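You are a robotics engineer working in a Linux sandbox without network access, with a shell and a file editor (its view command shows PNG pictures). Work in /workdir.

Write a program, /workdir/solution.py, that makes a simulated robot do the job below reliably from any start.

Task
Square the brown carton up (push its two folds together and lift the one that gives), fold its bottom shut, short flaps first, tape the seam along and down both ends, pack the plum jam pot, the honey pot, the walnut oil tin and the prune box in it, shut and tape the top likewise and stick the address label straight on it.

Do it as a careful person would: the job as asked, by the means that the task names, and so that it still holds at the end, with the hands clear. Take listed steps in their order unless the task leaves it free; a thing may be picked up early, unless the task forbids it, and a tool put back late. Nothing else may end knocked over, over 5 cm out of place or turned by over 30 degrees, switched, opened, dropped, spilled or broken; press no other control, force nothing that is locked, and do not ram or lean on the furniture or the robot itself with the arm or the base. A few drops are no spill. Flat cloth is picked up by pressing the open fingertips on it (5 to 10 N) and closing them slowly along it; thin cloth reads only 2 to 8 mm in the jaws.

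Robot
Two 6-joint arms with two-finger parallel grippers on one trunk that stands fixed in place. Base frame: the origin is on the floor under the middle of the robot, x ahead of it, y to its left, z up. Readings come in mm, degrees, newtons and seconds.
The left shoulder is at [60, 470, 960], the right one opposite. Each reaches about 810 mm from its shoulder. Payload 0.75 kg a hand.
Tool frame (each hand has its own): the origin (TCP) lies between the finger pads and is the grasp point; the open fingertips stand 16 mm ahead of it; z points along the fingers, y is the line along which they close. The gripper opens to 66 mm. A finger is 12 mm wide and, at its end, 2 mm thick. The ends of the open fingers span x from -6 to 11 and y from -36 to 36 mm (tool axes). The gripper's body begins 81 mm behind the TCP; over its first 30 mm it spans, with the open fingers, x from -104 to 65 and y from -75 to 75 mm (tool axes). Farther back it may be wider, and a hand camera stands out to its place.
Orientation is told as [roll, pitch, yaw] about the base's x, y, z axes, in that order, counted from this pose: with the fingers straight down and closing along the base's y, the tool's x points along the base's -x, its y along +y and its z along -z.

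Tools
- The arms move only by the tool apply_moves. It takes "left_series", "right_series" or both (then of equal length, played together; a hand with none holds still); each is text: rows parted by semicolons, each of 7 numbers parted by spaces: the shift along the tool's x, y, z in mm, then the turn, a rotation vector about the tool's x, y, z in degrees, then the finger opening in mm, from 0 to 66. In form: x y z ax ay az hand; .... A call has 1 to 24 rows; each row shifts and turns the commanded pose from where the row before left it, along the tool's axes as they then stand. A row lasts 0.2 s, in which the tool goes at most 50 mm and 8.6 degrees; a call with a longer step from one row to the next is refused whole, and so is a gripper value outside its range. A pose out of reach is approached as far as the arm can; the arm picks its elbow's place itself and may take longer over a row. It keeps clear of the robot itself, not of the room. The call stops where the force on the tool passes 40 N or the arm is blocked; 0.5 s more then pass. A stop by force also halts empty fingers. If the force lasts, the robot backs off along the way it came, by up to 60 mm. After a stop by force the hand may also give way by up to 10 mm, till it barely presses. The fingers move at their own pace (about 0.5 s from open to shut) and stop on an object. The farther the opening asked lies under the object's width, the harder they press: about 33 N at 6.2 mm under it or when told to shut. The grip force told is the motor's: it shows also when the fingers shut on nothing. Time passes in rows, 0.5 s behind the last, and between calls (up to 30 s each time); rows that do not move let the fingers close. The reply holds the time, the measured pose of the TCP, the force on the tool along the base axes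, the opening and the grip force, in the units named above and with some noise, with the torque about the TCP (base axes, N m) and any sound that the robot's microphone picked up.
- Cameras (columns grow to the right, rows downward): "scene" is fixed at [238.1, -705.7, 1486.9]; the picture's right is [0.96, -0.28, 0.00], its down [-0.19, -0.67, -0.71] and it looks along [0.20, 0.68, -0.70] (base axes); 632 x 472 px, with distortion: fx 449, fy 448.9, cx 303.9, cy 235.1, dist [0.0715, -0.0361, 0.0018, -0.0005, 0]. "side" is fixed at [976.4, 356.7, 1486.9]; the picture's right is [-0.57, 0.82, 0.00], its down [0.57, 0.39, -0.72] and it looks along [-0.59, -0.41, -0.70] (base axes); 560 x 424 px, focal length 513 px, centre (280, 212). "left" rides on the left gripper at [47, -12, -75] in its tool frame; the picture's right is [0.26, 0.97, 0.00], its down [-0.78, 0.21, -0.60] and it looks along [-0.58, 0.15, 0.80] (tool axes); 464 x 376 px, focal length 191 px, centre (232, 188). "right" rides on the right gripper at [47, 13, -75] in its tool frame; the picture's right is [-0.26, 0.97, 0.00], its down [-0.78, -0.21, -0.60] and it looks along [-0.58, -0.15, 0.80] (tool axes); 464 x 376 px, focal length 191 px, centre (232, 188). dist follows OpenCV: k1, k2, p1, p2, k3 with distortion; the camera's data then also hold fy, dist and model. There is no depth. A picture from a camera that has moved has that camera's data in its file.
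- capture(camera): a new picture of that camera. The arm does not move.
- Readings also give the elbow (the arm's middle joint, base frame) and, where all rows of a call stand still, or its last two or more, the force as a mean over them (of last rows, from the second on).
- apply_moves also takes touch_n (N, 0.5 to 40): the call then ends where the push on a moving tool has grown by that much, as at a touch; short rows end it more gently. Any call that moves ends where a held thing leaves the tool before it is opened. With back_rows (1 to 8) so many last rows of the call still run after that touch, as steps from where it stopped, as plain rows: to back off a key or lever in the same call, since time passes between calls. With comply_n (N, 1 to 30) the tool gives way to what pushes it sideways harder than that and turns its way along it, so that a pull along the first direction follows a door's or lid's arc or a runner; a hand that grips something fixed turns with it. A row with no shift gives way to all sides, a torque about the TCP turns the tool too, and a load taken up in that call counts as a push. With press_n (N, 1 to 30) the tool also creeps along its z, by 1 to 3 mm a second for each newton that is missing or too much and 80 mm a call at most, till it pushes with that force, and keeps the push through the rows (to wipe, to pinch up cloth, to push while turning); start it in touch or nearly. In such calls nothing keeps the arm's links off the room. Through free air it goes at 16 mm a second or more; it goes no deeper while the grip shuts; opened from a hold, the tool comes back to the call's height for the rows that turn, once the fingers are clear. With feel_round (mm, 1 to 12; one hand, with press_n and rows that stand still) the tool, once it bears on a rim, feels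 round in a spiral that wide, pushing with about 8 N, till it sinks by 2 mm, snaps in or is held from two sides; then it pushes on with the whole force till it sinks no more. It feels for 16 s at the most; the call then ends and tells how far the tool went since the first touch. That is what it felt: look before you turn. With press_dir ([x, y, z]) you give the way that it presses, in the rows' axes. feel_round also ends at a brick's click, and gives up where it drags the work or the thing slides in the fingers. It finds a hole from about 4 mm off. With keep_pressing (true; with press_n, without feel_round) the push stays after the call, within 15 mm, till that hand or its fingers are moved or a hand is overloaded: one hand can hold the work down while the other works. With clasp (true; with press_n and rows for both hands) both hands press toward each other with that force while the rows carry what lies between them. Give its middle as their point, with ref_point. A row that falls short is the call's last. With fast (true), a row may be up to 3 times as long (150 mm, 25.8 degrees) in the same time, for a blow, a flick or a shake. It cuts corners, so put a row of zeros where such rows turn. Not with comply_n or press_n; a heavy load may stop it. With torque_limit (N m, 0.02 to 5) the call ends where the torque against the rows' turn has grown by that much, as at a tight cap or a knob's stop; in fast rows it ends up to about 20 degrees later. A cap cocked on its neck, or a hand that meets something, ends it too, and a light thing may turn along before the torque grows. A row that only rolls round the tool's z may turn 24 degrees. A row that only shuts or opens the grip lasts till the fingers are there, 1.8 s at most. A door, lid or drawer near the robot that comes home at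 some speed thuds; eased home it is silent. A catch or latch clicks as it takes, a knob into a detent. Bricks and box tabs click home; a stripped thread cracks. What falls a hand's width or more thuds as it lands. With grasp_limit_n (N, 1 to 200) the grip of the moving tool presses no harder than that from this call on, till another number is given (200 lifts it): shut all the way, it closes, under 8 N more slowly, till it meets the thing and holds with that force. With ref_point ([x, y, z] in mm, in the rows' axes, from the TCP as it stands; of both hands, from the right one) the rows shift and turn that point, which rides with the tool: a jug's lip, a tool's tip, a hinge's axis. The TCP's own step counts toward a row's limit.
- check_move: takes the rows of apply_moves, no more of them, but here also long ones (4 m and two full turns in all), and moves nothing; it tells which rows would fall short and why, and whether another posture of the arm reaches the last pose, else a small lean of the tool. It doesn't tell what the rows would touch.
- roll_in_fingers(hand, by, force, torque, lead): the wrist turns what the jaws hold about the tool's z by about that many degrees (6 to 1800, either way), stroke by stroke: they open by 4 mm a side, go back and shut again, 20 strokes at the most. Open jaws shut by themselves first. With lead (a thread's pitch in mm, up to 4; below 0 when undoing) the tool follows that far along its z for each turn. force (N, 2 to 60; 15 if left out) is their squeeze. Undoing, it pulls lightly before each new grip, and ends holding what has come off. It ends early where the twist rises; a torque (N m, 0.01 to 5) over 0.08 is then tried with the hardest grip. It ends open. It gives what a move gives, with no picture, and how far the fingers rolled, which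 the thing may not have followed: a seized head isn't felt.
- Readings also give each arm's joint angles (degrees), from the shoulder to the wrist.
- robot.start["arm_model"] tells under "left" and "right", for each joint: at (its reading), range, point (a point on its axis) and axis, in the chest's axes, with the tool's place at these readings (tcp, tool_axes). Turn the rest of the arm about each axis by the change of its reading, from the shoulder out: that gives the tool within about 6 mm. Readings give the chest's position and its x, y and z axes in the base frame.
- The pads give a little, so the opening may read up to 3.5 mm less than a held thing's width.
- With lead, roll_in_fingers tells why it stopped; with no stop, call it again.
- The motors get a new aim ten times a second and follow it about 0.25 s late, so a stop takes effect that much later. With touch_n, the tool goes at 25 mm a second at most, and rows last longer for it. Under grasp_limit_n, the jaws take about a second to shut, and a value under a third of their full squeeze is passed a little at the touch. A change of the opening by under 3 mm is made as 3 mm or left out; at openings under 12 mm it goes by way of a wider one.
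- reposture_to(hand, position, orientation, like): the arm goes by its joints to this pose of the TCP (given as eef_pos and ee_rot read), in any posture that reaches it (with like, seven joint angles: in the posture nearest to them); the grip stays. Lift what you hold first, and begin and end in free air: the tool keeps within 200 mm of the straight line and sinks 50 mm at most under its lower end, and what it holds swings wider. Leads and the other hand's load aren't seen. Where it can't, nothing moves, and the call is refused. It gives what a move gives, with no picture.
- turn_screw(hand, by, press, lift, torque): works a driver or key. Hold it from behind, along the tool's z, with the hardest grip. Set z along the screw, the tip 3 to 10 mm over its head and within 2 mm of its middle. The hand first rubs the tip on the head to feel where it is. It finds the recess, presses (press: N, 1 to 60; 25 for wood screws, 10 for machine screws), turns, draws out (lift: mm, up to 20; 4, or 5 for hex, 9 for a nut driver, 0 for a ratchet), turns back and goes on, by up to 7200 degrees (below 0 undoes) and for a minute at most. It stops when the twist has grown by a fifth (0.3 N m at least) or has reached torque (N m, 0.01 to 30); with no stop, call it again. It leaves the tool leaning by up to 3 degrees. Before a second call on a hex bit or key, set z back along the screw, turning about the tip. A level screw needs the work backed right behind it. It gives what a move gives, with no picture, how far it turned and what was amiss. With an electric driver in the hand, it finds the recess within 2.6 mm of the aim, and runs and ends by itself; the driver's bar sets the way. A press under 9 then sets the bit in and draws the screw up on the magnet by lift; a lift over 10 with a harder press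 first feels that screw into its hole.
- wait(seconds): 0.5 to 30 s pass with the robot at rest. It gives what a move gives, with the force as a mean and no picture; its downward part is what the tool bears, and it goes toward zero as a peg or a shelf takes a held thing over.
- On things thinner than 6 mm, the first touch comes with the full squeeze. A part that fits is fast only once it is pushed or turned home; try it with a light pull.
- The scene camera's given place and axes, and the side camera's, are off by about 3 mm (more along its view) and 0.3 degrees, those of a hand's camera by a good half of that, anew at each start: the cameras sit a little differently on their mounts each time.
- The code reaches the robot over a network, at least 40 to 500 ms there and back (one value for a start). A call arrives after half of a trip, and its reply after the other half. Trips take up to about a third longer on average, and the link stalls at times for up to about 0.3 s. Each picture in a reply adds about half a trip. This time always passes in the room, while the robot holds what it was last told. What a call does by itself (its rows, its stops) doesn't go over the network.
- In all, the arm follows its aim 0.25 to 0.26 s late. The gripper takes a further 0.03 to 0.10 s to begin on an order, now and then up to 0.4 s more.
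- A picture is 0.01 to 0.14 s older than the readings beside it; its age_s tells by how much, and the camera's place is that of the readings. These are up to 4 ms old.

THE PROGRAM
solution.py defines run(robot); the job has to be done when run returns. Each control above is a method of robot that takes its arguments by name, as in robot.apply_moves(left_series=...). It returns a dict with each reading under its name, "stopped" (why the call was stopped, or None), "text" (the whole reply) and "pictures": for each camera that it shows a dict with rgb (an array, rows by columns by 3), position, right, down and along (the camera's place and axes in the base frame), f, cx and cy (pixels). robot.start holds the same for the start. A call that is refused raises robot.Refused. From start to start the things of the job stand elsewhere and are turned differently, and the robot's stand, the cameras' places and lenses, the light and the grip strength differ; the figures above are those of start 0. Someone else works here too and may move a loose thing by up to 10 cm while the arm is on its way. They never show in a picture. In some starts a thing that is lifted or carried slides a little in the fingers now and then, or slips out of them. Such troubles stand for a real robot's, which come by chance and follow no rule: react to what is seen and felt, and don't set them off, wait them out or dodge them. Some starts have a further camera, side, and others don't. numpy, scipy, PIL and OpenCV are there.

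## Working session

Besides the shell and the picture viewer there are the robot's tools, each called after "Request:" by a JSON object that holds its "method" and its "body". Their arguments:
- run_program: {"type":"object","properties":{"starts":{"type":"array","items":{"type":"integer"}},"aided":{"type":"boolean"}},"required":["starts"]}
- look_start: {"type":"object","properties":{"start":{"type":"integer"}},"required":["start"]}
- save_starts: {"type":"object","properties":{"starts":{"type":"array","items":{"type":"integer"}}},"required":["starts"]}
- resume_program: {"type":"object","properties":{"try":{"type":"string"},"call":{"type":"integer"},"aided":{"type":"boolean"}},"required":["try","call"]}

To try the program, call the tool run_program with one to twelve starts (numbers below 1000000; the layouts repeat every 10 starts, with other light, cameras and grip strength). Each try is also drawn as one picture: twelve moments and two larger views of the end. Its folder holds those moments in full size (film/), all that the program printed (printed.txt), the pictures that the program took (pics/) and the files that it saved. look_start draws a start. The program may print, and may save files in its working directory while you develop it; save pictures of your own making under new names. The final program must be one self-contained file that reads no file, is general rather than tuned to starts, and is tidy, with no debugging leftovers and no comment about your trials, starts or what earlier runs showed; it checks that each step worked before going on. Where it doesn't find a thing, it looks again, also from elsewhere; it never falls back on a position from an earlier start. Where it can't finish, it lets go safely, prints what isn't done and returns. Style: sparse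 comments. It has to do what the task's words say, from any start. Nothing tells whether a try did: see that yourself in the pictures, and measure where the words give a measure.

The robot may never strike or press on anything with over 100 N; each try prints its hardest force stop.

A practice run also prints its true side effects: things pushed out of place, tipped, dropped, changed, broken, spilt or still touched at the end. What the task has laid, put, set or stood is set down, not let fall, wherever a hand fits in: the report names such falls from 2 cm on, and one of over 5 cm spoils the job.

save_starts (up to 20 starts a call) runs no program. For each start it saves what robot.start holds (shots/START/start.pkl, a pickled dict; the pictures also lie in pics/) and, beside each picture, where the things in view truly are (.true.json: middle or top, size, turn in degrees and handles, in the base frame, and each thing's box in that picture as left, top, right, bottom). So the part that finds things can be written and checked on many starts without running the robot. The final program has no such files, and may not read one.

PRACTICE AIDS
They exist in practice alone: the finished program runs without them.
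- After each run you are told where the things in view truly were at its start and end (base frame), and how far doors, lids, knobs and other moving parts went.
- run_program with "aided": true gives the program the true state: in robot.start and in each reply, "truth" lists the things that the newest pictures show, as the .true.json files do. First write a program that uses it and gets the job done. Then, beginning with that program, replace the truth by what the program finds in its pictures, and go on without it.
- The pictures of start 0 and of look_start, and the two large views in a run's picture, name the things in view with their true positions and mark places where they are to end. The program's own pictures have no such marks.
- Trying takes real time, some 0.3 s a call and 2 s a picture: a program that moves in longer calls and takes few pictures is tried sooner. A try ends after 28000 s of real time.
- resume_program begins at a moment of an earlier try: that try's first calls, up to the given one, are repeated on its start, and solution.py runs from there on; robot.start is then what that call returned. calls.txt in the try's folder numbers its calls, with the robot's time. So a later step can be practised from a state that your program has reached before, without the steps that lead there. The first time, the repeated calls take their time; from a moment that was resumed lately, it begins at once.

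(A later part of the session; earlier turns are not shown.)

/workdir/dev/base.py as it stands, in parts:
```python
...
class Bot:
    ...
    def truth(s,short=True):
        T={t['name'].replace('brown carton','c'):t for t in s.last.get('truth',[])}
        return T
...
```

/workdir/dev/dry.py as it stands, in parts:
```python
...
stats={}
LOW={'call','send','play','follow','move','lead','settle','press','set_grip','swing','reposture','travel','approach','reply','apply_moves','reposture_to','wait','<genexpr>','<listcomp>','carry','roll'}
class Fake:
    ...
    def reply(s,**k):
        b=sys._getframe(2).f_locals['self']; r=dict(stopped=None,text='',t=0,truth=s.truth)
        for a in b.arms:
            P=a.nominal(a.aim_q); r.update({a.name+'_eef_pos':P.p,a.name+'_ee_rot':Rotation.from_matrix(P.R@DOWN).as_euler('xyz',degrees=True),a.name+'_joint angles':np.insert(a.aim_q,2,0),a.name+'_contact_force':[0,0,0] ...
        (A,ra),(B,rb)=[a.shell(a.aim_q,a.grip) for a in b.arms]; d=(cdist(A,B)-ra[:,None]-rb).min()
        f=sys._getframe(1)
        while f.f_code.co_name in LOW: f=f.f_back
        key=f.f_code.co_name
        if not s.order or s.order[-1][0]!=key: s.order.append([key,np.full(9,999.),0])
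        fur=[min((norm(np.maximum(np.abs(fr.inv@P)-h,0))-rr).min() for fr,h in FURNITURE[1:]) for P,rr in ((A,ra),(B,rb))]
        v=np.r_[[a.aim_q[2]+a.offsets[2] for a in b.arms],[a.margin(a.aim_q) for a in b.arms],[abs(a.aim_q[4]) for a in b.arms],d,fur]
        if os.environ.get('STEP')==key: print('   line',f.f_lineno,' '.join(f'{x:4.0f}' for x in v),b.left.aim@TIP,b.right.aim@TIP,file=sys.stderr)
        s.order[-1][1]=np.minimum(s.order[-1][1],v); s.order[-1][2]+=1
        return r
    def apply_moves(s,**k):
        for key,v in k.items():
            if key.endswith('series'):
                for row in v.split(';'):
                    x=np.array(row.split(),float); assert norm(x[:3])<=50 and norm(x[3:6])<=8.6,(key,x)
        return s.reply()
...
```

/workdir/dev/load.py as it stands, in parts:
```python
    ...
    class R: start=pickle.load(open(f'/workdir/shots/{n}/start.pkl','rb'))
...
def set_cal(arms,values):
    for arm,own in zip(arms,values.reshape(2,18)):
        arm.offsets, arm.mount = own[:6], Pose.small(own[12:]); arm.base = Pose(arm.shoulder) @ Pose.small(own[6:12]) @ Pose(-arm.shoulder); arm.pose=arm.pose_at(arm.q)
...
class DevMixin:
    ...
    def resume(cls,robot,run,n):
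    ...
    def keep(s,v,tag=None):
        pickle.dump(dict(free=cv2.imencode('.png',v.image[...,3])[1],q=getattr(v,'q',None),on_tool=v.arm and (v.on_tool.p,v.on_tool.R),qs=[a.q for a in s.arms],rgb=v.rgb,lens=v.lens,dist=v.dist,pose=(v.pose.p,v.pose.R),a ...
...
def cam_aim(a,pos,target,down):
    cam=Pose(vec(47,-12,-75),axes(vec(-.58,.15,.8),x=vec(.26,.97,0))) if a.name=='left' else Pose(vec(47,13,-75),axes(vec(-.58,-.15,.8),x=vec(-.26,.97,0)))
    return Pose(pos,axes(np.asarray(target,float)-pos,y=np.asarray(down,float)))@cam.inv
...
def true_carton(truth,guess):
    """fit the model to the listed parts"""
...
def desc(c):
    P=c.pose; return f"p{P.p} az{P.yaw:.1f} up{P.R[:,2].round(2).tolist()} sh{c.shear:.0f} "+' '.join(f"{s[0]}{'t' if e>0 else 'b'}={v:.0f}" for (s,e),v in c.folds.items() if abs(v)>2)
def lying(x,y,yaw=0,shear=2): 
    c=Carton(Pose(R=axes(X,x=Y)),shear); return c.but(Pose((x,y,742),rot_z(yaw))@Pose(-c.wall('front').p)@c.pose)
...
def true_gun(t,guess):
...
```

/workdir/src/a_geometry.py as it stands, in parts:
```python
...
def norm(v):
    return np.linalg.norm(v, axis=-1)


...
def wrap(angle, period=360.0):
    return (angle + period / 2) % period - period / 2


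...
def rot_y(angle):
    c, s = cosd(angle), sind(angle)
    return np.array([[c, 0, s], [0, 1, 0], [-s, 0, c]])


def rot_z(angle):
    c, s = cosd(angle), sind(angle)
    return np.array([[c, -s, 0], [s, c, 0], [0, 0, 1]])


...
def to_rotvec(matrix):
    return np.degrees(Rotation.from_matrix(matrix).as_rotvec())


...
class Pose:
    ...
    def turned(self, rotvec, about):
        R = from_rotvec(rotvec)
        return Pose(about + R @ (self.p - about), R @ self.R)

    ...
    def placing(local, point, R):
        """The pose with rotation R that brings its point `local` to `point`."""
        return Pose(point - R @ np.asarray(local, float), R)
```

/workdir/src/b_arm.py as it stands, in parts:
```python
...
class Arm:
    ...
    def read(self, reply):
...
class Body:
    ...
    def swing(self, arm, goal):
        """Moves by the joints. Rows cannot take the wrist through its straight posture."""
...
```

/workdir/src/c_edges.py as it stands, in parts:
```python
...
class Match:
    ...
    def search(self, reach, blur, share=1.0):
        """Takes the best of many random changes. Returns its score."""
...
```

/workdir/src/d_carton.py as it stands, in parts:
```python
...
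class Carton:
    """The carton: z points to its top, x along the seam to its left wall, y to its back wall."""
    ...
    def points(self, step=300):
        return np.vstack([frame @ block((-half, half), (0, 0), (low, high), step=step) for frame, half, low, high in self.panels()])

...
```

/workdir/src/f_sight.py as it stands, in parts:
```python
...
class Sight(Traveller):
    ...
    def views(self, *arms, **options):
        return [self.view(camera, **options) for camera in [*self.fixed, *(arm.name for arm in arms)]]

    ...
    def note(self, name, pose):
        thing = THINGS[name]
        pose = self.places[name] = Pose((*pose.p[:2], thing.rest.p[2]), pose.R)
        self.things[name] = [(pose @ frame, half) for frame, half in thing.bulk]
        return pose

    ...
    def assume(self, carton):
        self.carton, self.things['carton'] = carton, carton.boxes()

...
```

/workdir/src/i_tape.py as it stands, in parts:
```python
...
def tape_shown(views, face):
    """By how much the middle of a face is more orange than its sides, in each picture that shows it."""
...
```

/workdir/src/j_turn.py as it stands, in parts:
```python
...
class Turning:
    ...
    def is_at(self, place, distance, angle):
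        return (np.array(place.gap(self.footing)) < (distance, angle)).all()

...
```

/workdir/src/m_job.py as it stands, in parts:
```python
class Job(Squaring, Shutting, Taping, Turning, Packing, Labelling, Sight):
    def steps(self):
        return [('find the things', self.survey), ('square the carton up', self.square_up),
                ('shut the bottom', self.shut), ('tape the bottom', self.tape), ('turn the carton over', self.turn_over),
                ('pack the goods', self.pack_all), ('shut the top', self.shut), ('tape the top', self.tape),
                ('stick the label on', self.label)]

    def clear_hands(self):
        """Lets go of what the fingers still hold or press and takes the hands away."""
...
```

```bash
cd /workdir; cp dev/job.py old/job_083.py; cp dev/dry.py old/dry_083.py; cat dev/lg.py dev/fl.py dev/vs.py tmp/rl.py
```

```text
# python dev/lg.py RUN from to [starts..]: dev.txt between two MARK numbers (step indices), compact
import sys,glob,re
run,a,b=sys.argv[1],int(sys.argv[2]),int(sys.argv[3])
for d in sorted(glob.glob(f'/workdir/runs/{run}_start*'),key=lambda d:int(d.split('start')[1])):
    if sys.argv[4:] and d.split('start')[1] not in sys.argv[4:]: continue
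    k=None; o=[]; L=open(d+'/dev.txt').read().replace('\n      p',' | p').split('\n')
    k=next((int(l.split()[1]) for l in L if l.startswith('MARK')),a)
    for l in L:
        if l.startswith('MARK'): k=int(l.split()[1])+1; continue
        if a<=k<=b and l.strip() and not re.search(r"\['heard: (rip,? ?)+'\]|^  File|^    |grip\d+ approach",l):
            l=re.sub(r' f1 \d\.\ds| up\[-?0\.0\d?, -?0\.0\d?, -?1\.0\]| tilt0|\'|(?<=\d)\.(?=[ \]])',"",l); o.append(re.sub(' +',' ',l).replace('stopped in row','STOP').replace('the force on the tool passed its limit','force')[:200])
    if o: print('==',d.split('/')[-1]); print('\n'.join(o))
# python dev/fl.py RUN_startN from to: per call tip, error to aim, force, q2, width of both arms
import sys
exec(open('/workdir/dev/load.py').read())
run,a,c=sys.argv[1],int(sys.argv[2]),int(sys.argv[3]); which=sys.argv[4] if len(sys.argv)>4 else 'lr'
f=sorted(_g.glob(f'/workdir/runs/{run}/state_*.pkl')); b=Watch.resume(None,run,int(f[0].split('_')[-1][:-4])) if f else Watch.resume(None,*sys.argv[5].split('/'))
I=lambda v:' '.join(f'{x:4.0f}' for x in v)
for n,t,st,arms in read_log(run+'/../'+run):
    if a<=n<=c: print(n,'S' if st else ' ',' | '.join(f"{I(A.pose_at(q)@TIP)} e{I(A.pose_at(q).p-A.pose_at(aq).p)} r{norm(to_rotvec(A.pose_at(q).R@A.pose_at(aq).R.T)):3.0f} f{I(F)} q{I(q[[1,2,4]])} w{w:4.1f}" for A,(q,aq,F,T,w) in zip(b.arms,arms) if A.name[0] in which))
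# python dev/vs.py scale cols RUN_startN/n[,n..][:cams] ... -> tmp/a.png ; shows the views of the look that ends at call n (or view n itself), o suffix = overlay fit
import sys
exec(open('/workdir/dev/load.py').read())
sc,cols=float(sys.argv[1]),int(sys.argv[2]); ims=[]
for a in sys.argv[3:]:
    a,_,cams=a.partition(':'); run,ns=a.split('/')
    for n in ns.split(','):
        ov=n.endswith('o'); n=int(n.rstrip('o')); f=f'/workdir/runs/{run}/look{n:04d}.pkl'; d=pickle.load(open(f,'rb')) if os.path.exists(f) else dict(views=[n])
        for k in d['views']:
            v=load_view(f'/workdir/runs/{run}/v{k:04d}.pkl')
            if cams and v.name not in cams: continue
            im=overlay(v,uc(d['fit']).edges(uc(d['guess'])),uc(d['fit']).boxes()) if ov else v.rgb[:,:,::-1].copy()
            if not v.arm:
                c=np.clip(v.project(vec(420,20,830)).astype(int),(170,138),np.array(im.shape[1::-1])-(170,138)); im=cv2.resize(im[c[1]-138:c[1]+138,c[0]-170:c[0]+170],(464,376),interpolation=cv2.INTER_CUBIC)
            cv2.putText(im,f"{run.replace('_start','/')} {k} {v.name}",(3,14),0,0.5,(255,255,0)); ims.append(im)
tile(ims,cols,scale=sc)
exec(open('/workdir/dev/load.py').read())
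I=lambda v:' '.join(f'{x:4.0f}' for x in v)
for run in sys.argv[1:]:
    run,_,k=run.partition(':'); k=int(k or 0)
    L=open(f'/workdir/runs/{run}/dev.txt').read().split('\n'); H=[int(l.split()[0][1:]) for l in L if l.startswith('H')][5*k:5*k+5]
    st=[int(l.split()[-1]) for l in L if l.startswith('MARK') and 'shutting' in l][k]
    b=Watch.resume(None,run,st); top=b.top; A=b.left; holds=[]
    for n in H:
        d=pickle.load(open(f'/workdir/runs/{run}/v{n:04d}.pkl','rb')); P=Pose(*d['tools'][0][:2]); g=b.gauge@true_gun(d['truth'],b.gauge.inv@P@USUAL_HOLD.inv); holds.append(g.inv@P)
        G=top.inv@g; c=d['truth'].get('c'); n in H[1:4:2] and print('H',n,'roller',G.p-2*Z,'slope',round(atand(G.R[2,0],G.R[0,0])),'axis',G.R[:,2]*57.3,'carton',c and (top.inv@(b.gauge@vec(*c['centre']))))
    for n,t,s_,arms in read_log(run+'/../'+run):
        if H[0]+2<=n<=H[1] or H[2]+4<=n<=H[3]:
            q,aq,F,T,w=arms[0]; P=A.pose_at(q); j=max(i for i in range(5) if H[i]<=n); o=[]
            for h in holds[j:j+2]: G=top.inv@P@h.inv; o.append(I(G.p-2*Z)+f' s{atand(G.R[2,0],G.R[0,0]):4.0f}')
            G=top.inv@A.pose_at(aq)@holds[j].inv
            print(n,' | '.join(o),' aim',I(G.p-2*Z),' R',I(top.inv@(b.right.pose_at(arms[1][0])@TIP)),*[l[l.index('heard'):] for l in L if l.startswith(f'  >> {n} ') and 'heard' in l])
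```

```bash
cd /workdir; cat > dev/job.py <<'EOF'
# Watch: the real Job, logging (against the truth if aided) into dev.txt. DryJob: no pictures, for dev/dry.py
import traceback,contextlib
def fc(c): return (c.pose.p,c.pose.R,c.shear,dict(c.folds),c.taped)
def uc(t): return Carton(Pose(t[0],t[1]),*t[2:])
def where(k=2):
    f=sys._getframe(k); o=[]
    while f and len(o)<2:
        if '/src/' in f.f_code.co_filename and f.f_code.co_name not in('look','expect','spot','come_to','look_again','<lambda>','<listcomp>'): o.append(f'{f.f_code.co_name}:{f.f_lineno}')
        f=f.f_back
    return o[0] if o else '?'
TRUE_NAME={'label':'address label','tape gun':'red tape gun'}
def true_place(T,name,guess):
    if name=='tape gun': return true_gun(T,guess)
    t=T[TRUE_NAME.get(name,name)]; return Pose(vec(*t['centre'])-(GOODS[name][2]/2*Z if name in GOODS else 0),rot_z(guess.yaw+wrap(t['yaw']+90-guess.yaw,180)))
def cerr(c,t):
    d=t.pose.inv@c.pose.p; tilt=norm(to_rotvec(c.pose.R@t.pose.R.T)[:2]); yaw=to_rotvec(c.pose.R@t.pose.R.T)[2]
    f={f"{s[0]}{'t' if e>0 else 'b'}":round(v-t.folds[s,e]) for (s,e),v in c.folds.items() if abs(v-t.folds[s,e])>4}
    worst=max(norm(c.points()-t.points()))
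    return worst,f"err{(c.pose.p-t.pose.p).round(1).tolist()} yaw{yaw:.1f} tilt{tilt:.0f} sh{c.shear-t.shear:.1f} {f or ''} worst{worst:.0f}"
def read_truth(run):
    o={}; f=open(f'/workdir/runs/{run}/truth.pkl','rb')
    while True:
        try: n,t=pickle.load(f); o[n]=t
        except EOFError: return o
class Watch(DevMixin,Job):
    hybrid=False; gauge=Pose(); _recent=(); _seen={}; _match=None; known={}; _fits=0; _qs=()
    def call(s,control,**k):
        r=super().call(control,**k)
        if r.get('truth'): pickle.dump((s.n,s.truth),open('truth.pkl','ab'))
        if control=='capture' and r.get('truth'):
            s._seen={**s._seen,**s.truth}
            for n,t in s.truth.items():
                o=s.known.get(n)
                if o and n in [*GOODS,'red tape gun','address label'] and norm(vec(*t['centre'])-o['centre'])>6 and s.left.grip>0 and s.right.grip>0: print('   MOVED',s.n,n,o['centre'],t['centre'],t['tilt'])
            s.known={**s.known,**s.truth}
        return r
    def view(s,camera,**k):
        v=super().view(camera,**k); s.keep(v); s._recent=[*s._recent[-30:],s.n]; return v
    def true(s,guess):
        if not any(n[:2] in('c','c ') for n in s._seen): return None
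        t=true_carton(s._seen,guess.but(s.gauge.inv@guess.pose)); return t.but(s.gauge@t.pose)
    def accept(s,m,*a): s._match=m; s._qs=[*s._qs,m.quality]; return super().accept(m,*a)
    def watched(s,tag,g,f):
        before=s.carton; s._seen={}; n0=s.n; s._qs=[]; t0=time.process_time(); err=None
        try: ok=f()
        except Failure as e: err=e; ok=False
        t=s.true(g); m=s._match; w,e=cerr(s.carton,t) if t else (0,'')
        print(f"{tag}{s.n} {where(3)} {'' if ok is not False else 'UNSEEN '}q{'/'.join(f'{q:.2f}' for q in s._qs)} n{m.support:.0f} {e} {'BAD' if w>9 else ''}\n      {desc(t or s.carton)}")
        pickle.dump(dict(views=[n for n in s._recent if n>n0][-4:],before=fc(before),guess=fc(g),fit=fc(s.carton),true=t and fc(t),where=where(3)),open(f'look{s.n:04d}.pkl','wb'))
        if err: raise err
        return ok
    def look(s,guess=None): return s.watched('L',guess or s.carton,lambda:Job.look(s,guess))
    def look_again(s,*g): return s.watched('AGAIN',g[0],lambda:Job.look_again(s,*g))
    def review(s,*flaps):
        b=s.carton; super().review(*flaps)
        for f in flaps:
            if b.folds[f]!=s.carton.folds[f]: print(f'REVISED{s.n} {where()} {f} {b.folds[f]:.0f}->{s.carton.folds[f]:.0f}')
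    def perr(s,name):
        if TRUE_NAME.get(name,name) not in s.known: return ''
        P=s.places[name]; t=s.gauge@true_place(s.known,name,s.gauge.inv@P); return f"err{(P.p-t.p).round(1).tolist()} yaw{0 if 'pot' in name else wrap(P.yaw-t.yaw):.1f}"
    def spot(s,name,views,*a,**k):
        p=super().spot(name,views,*a,**k); print(f'S{s.n} {where()} {name}',(f'{p.p} {p.yaw:.0f} '+s.perr(name)) if p else 'UNSEEN'); return p
    def align(s,camera):
        m=super().align(camera); print('align',camera,m.values,f'q{m.quality:.2f} n{m.support:.0f}',camera in s.fixed); return m
    def survey(s):
        t0=time.process_time(); super().survey()
        pickle.dump([(a.offsets,a.base.p,a.base.R,a.mount.p,a.mount.R) for a in s.arms],open('arms.pkl','wb'))
        if s.known:
            ns=[n for n in s.places if n!='tape gun']; A=np.array([true_place(s.known,n,s.places[n]).p for n in ns]); B=np.array([s.places[n].p for n in ns])
            mk=lambda x:Pose(vec(*x[:2],0)).turned(x[2]*Z,vec(470,0,0)); x=least_squares(lambda x:(mk(x)@A-B)[:,:2].ravel(),np.zeros(3),loss='soft_l1').x; s.gauge=mk(x); print('gauge',x,f'cpu{time.process_time()-t0:.0f}')
            s._seen=s.known; t=s.true(s.carton); print('   carton',cerr(s.carton,t)[1],desc(t))
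        for n in s.places: print('  ',n,s.places[n].p,round(s.places[n].yaw),s.perr(n))
    def check_hold(s):
        L=s.left; s._seen={}
        try: return super().check_hold()
        finally:
            o=f"H{s.n} {where()} {s.hold.p} g{to_rotvec(s.hold.R@rot_z(180))[1]:.1f} w{L.width} roller{s.top.inv@(L.pose@s.hold.inv.p)}"
            if 'red tape gun' in s._seen:
                g=s.gauge@true_gun(s._seen,s.gauge.inv@L.pose@s.hold.inv); h=g.inv@L.pose; o+=f" TRUE {h.p} {to_rotvec(h.R@rot_z(180))} roller{s.top.inv@g.p}"
            print(o)
    def set_grip(s,arm,width,**k):
        r=super().set_grip(arm,width,**k)
        if width==0: print(f'   grip{s.n} {where()} {arm.name[0]} w{arm.width}')
        return r
    def is_taped(s):
        r=super().is_taped(); faces=[Pose((a,0,2)) for a in (-80,0,80)]+[Pose((113.5*g,0,-18),rot_y(90*g)) for g in (1,-1)]
        print(f'TAPED{s.n}',r,[[round(float(x),2) for x in tape_shown(s.pictures,s.top@f)] for f in faces]); return r
    def bear(s,*a,**k):
        r=super().bear(*a,**k); print(f'   bear{s.n} {where()} {norm(s.left.pose@TIP-s.right.pose@TIP):.0f}' + ('' if r else ' LOST')); return r
    def bring_label(s):
        r=super().bring_label(); print(f'LABEL{s.n}',r and (r.p,round(r.yaw,1))); return r
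def _logged(name,sub=False):
    def f(s,*a,**k):
        if sub and name!='centre' or name=='centre' and not s.is_at(STATIONS[s.end],16,7): s.mark('- '+name)
        r=getattr(Job,name)(s,*a,**k)
        if r is not None and not r: print(f'FALSE{s.n} {name} {[x for x in a if isinstance(x,(str,int))]}')
        return r
    setattr(Watch,name,f)
for _n in 'catch_flap raise_flap spread fold_short_flaps fold_first_flap fold_second_flap hold_seam lower_in'.split(): _logged(_n)
for _n in 'open_sleeve make_square centre fold_long_flaps take_gun run_tape return_gun roll_over pack press_seam'.split(): _logged(_n,True)
class DryJob(DevMixin,Job):
    def survey(s):
        T={}; layout=int(sys.argv[1])%10; s.fixed={}; s.places={}
        for f in _g.glob(f'/workdir/shots/{layout}/pics/*.true.json')+_g.glob(f'/workdir/shots/1{layout}/pics/*.true.json'):
            for t in json.load(open(f))['things']: T[t['name']]=t
        set_cal(s.arms,pickle.load(open('/workdir/dev/cal3.pkl','rb')))
        for a,q in zip(s.arms,SURVEY[[0,2]]): s.swing(a,q); a.camera=cam_aim(a,0*Z,Z,Y).inv
        c=T['brown carton']; s.assume(lying(*c['centre'][:2],c['yaw']+90))
        x,y,w={0:(724,195,5),5:(710,190,5),6:(703,182,0),7:(708,193,0),8:(708,175,-3),9:(690,187,4)}.get(layout,(692,186,0))
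        s.note('tape gun',Pose.placing(vec(103,60.5,0),vec(x-5,y-12,769),rot_z(w)@np.column_stack([Y,X,-Z])))
        for n in [*GOODS,'label']: s.note(n,true_place(T,n,Pose()))
    def view(s,*a,**k): return None
    def mark(s,tag=''): pass
def dry_stubs(G):
    class M:
        def __init__(s,views,shape,spread,*a,**k): s.values=s.doubt=np.zeros(len(spread)); s.quality=1; s.score=9; s.support=99
        def fit(s,starts=None): return s
    G['Match']=M; G['tape_shown']=lambda *a:[1]; G['Thing'].tint=lambda *a:1
def main(robot,first=0,last=99,resume=None,hybrid=False,steps=None,cls=None):
    dry=type(robot).__name__=='Fake'; cls=(cls if cls and issubclass(cls,DryJob) else DryJob) if dry else cls or Watch; t0=time.time(); out='all done'
    if dry: dry_stubs(globals())
    with contextlib.redirect_stdout(sys.stdout if dry else open('dev.txt','w',buffering=1)):
        b=cls.resume(robot,*resume) if resume and not dry else cls(robot)
        for k,(name,step) in enumerate(steps(b) if steps and not dry else b.steps()):
            if not (first<=k<=last or dry): continue
            try: step()
            except Exception as e:
                if dry: raise
                out=f'FAILED {name} at {b.n}: {e!r}'; print(out,''.join(traceback.format_tb(e.__traceback__)[-6:]))
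                try: b.views(*b.arms)
                except Exception: pass
                break
            b.mark(f'{k} {name} real{time.time()-t0:.0f} cpu{time.process_time():.0f}')
        b.clear_hands()
    print(out); return b
EOF
python - <<'EOF'
import sys
sys.path.insert(0,'dev'); from sub import sub
sub('dev/dry.py',
("a.name+'_grip_width':max(a.grip,3.0)})","a.name+'_grip_width':s.width(a)})"),
("    def apply_moves(s,**k):","""    held={}
    def width(s,a):
        if a.grip>0: s.held[a.name]=None; return a.grip
        if not s.held.get(a.name):
            f=sys._getframe(1); w=3.0
            while f:
                if f.f_code.co_name=='take_gun' and a.name=='left': w=22
                if f.f_code.co_name=='pack' and a.name=='left': w=GOODS[f.f_locals['name']][1]
                if f.f_code.co_name in('hold_flat','come_behind','fold_first_flap','tape_far_end') or f.f_code.co_name=='open_sleeve' and a.name=='left': w=0.1
                f=f.f_back
            s.held[a.name]=w
        return s.held[a.name]
    def apply_moves(s,**k):"""),
("'carry','roll'}","'carry','roll','come_to','bear','f','<lambda>'}"))
EOF
cat > solution.py <<'EOF'
exec(open('/workdir/dev/load.py').read())
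def run(robot): main(robot)
EOF
cat > dev/lg.py <<'EOF'
# python dev/lg.py RUN from to [starts..]: dev.txt between two MARK numbers (step indices), compact
import sys,glob,re
run,a,b=sys.argv[1],int(sys.argv[2]),int(sys.argv[3])
for d in sorted(glob.glob(f'/workdir/runs/{run}_start*'),key=lambda d:int(d.split('start')[1])):
    if sys.argv[4:] and d.split('start')[1] not in sys.argv[4:]: continue
    k=None; o=[]; L=open(d+'/dev.txt').read().replace('\n      p',' | p').split('\n')
    k=next((int(l.split()[1]) for l in L if re.match(r'MARK \d',l)),a)
    for l in L:
        if re.match(r'MARK \d',l): k=int(l.split()[1])+1; continue
        if a<=k<=b and l.strip() and not re.search(r"\['heard: (rip,? ?)+'\]|^  File|^    |grip\d+ approach",l):
            l=re.sub(r' up\[-?0\.0\d?, -?0\.0\d?, -?1\.0\]| tilt0|\'|(?<=\d)\.(?=[ \]])',"",l); o.append(re.sub(' +',' ',l).replace('stopped in row','STOP').replace('the force on the tool passed its limit','force')[:200])
    if o: print('==',d.split('/')[-1]); print('\n'.join(o))
EOF
time python dev/dry.py 3
```

```text
step               calls  q2 L,R  margin   |q4|   gap  furniture
open_sleeve         32    74   78   14   37   12   17   24    2   75 <<
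tape_near_end       19    59   70   44   30   44   36   16   55   77 <<
return_gun           7    45   87    5   55   66   61  251    0   77 <<
drop_grip            2    47   87    5   55   66   61  344    0   77 <<
come_to_ends        10    43  124   12   46   72   12  275   77   42 <<
clasp                4    47  128   11   47   99   30  227   77    6 <<
close_in             3    59   88    6   52   76   74  333   77   77 <<
tape_near_end       20    56   66   33   20   44   41   16   47   77 <<
return_gun           6    45   85    5   44   66   64  220    0   77 <<
drop_grip            2    47   85    5   44   66   64  282    0   77 <<
back_off             1    56  138   40   40   86    8  177   77   77 <<
dry ok 564 calls
real	0m11.920s
user	0m11.837s
sys	0m0.162s
```

```bash
cd /workdir; STEP=come_to_ends python dev/dry.py 3 2>&1 | head -30; STEP=clasp python dev/dry.py 3 2>&1 | head -8;  python dev/dry.py 3 -a
```

```text
   line 45   53  129   15   49   72   21  467   77   77 [640.4 281.  831.7] [ 239.   -60.2 1015.4]
   line 45   53  129   15   49   72   21  467   77   77 [640.4 281.  831.7] [ 239.   -60.2 1015.4]
   line 45   53  132   15   46   72   25  469   77   42 [640.4 281.  831.7] [276.8 -61.2 893.2]
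   line 45   53  132   15   46   72   25  472   77   42 [640.4 281.  831.7] [276.8 -61.2 893.2]
   line 45   43  132   12   46  106   25  275   77   42 [479.2 141.2 893.2] [276.8 -61.2 893.2]
   line 45   43  129   12   49  106   12  285   77   49 [479.2 141.2 893.2] [256.2 -57.3 897.7]
   line 45   43  125   12   53  106   12  301   77   77 [479.2 141.2 893.2] [217.4  -4.4 993.8]
   line 45   43  124   12   54  106   18  313   77   77 [479.2 141.2 893.2] [ 217.7    7.1 1040.1]
   line 45   43  131   12   47  106   12  311   77   77 [479.2 141.2 893.2] [203.8 -25.6 936.2]
   line 45   43  132   12   47  106   27  275   77   42 [479.2 141.2 893.2] [276.8 -61.2 893.2]
   line 45   53  101   15   60   72   12  399   77   77 [640.4 281.  831.7] [ 485.3  -81.5 1032.9]
   line 45   53  108   15   67   72   12  447   77   77 [640.4 281.  831.7] [ 497.3 -114.2 1108.1]
   line 45   53  112   15   66   72   27  493   77   77 [640.4 281.  831.7] [ 489.8 -141.2 1160.4]
   line 45   53  134   15   45   72   20  468   77   36 [640.4 281.  831.7] [308.6 -85.2 859.6]
   line 45   53  134   15   45   72   20  476   77   36 [640.4 281.  831.7] [308.6 -85.2 859.6]
   line 45   52  134   15   45   95   20  275   77   36 [485.4 141.2 859.6] [308.6 -85.2 859.6]
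step               calls  q2 L,R  margin   |q4|   gap  furniture
open_sleeve         32    74   78   14   37   12   17   24    2   75 <<
tape_near_end       19    59   70   44   30   44   36   16   55   77 <<
return_gun           7    45   87    5   55   66   61  251    0   77 <<
drop_grip            2    47   87    5   55   66   61  344    0   77 <<
come_to_ends        10    43  124   12   46   72   12  275   77   42 <<
clasp                4    47  128   11   47   99   30  227   77    6 <<
close_in             3    59   88    6   52   76   74  333   77   77 <<
tape_near_end       20    56   66   33   20   44   41   16   47   77 <<
return_gun           6    45   85    5   44   66   64  220    0   77 <<
drop_grip            2    47   85    5   44   66   64  282    0   77 <<
back_off             1    56  138   40   40   86    8  177   77   77 <<
dry ok 564 calls
   line 50   47  131   11   47  102   30  259   77    7 [473.5 135.5 858.2] [282.5 -55.5 858.2]
   line 51   49  130   11   49  101   31  243   77    6 [467.9 129.9 848.2] [288.1 -49.9 848.2]
   line 52   51  128   12   50   99   30  227   77   11 [462.2 124.2 848.2] [293.8 -44.2 848.2]
   line 52   51  128   12   50   99   30  227   77   11 [462.2 124.2 848.2] [293.8 -44.2 848.2]
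step               calls  q2 L,R  margin   |q4|   gap  furniture
open_sleeve         32    74   78   14   37   12   17   24    2   75 <<
tape_near_end       19    59   70   44   30   44   36   16   55   77 <<
return_gun           7    45   87    5   55   66   61  251    0   77 <<
step               calls  q2 L,R  margin   |q4|   gap  furniture
survey               3   118   52   59   21   67   45  379   77   77 
hold_flat            7    67  132   14   46   20   45  201   77   77 
catch_flap          13    67  103   14   30   20   46   29   77   21 
raise_flap           9    98   63   43   22   23   38   60   77   40 
let_go               2    98  104   43   35   23   40  103   77   42 
take_flap            8    98  109   43   37   23   27  114   77   34 
open_sleeve         32    74   78   14   37   12   17   24    2   75 <<
stand_up             4   120   87   58   48   54   68  382   77   77 
take_flap            6    60   91   38   52   79   68  212   77   77 
squeeze             14    77   64   46   36   61   68   91   77   77 
make_square         11   106   77   40   27   30   68  241   77   77 
let_go               2   122   77   55   43   38   68  215   77   77 
fold_short_flaps    15    58   75   40   45   57   50   83   77   77 
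come_behind          6    63   71   44   39   81   65  117   77   77 
fold_first_flap     22    63   82   20   39   12   50   28   77   77 
fold_second_flap     1    74   84   20   40   85   50   67   77   77 
come_behind          5    89   84   10   40   45   50  165   77   77 
fold_second_flap    11   111   84   52   40   37   50   50   77   77 
hold_seam            8   112   69   53   30   37   36   25   77   77 
peer                 4    65   70   21   30   12   36   73   77   77 
close_in             6    65   70   21   30   12   36  220   77   77 
take_gun             4    56   70   10   30   52   36   77   77   77 
tape_near_end       19    59   70   44   30   44   36   16   55   77 <<
run_tape             6    81   77   61   40   42   47   46   77   77 
tape_far_end        16    60   77   38   40   49   47   73   77   77 
back_off             1    60   87   42   55   78   61  222   77   77 
return_gun           7    45   87    5   55   66   61  251    0   77 <<
drop_grip            2    47   87    5   55   66   61  344    0   77 <<
come_to_ends        10    43  124   12   46   72   12  275   77   42 <<
clasp                4    47  128   11   47   99   30  227   77    6 <<
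roll_over            7    56  119    8   26   81   26  227   77   13 
unclasp              2    50  133   11   44   91   15  263   77   16 
spread              33    59   61   33   28   38   12   48   40   50 
pack_all             1   103   88   63   52   56   74  262   77   77 
close_in             3   103   88   58   52   41   74  363   77   77 
pack                 8    55   88   34   52   30   74  140   77   77 
lower_in             7    57   88   22   52   51   74  113   77   77 
pack                 2    56   88   22   52   51   74  132   77   77 
close_in             3    66   88   42   52   51   74  305   77   77 
pack                 8    53   88   29   52   59   74  162   77   77 
lower_in             7    52   88   18   52   86   74  135   77   77 
pack                 2    55   88   18   52   86   74  152   77   77 
close_in             3    59   88    6   52   76   74  333   77   77 <<
pack                 9    54   88   27   52   67   74  194   77   77 
lower_in             7    53   88   19   52   76   74  179   77   77 
pack                 2    55   88   19   52   76   74  188   77   77 
close_in             3    65   88   21   52   48   74  305   77   77 
pack                 8    55   88   21   52   37   74  134   77   77 
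lower_in             7    50   88   15   52   70   74  126   77   77 
pack                 2    54   88   15   52   70   74  127   77   77 
fold_short_flaps    17    68   87   34   39   48   42   83   77   71 
come_behind          5    75   60   43   21   65   47  108   77   77 
fold_first_flap     22    75   66   28   23   12   58   25   77   77 
fold_second_flap     1    80   78   32   28   73   55   67   77   77 
come_behind          5   123   78   34   28   49   55  164   42   77 
fold_second_flap    11   103   78   38   28   42   55   51   37   77 
hold_seam            8   103   64   38   20   42   41   28   43   77 
peer                 3    65   66   32   20   46   41   56   77   77 
close_in             4    65   66   21   20   12   41  136   77   77 
take_gun             4    56   66   10   20   52   41   77   77   77 
tape_near_end       20    56   66   33   20   44   41   16   47   77 <<
run_tape             6    84   73   53   29   28   52   44   77   77 
tape_far_end        16    82   73   35   29   33   52   73   77   77 
back_off             1    82   85   47   44   64   64  222   77   77 
return_gun           6    45   85    5   44   66   64  220    0   77 <<
drop_grip            2    47   85    5   44   66   64  282    0   77 <<
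come_to_ends         6    52  101   15   45   72   12  275   77   36 
peer                 3    52  133   15   45   95   40  468   77   77 
close_in             4    52  161   15   17   95   50  467   77   32 
take_label           7    52  156   15   17   95   42  449   77   17 
bring_label          3    52  121   15   50   22   41   97   77   77 
lay_label           22    95  118   38   39   10   28   53   77   77 
peer                 2    74  136   46   42   65   28  129   77   77 
clear_hands          1    74  136   46   42   65   28  124   77   77 
back_off             1    56  136   40   42   86   28  187   77   77 
clear_hands          1    56  136   40   42   86   28  186   77   77 
back_off             1    56  138   40   40   86    8  177   77   77 <<
dry ok 564 calls
```

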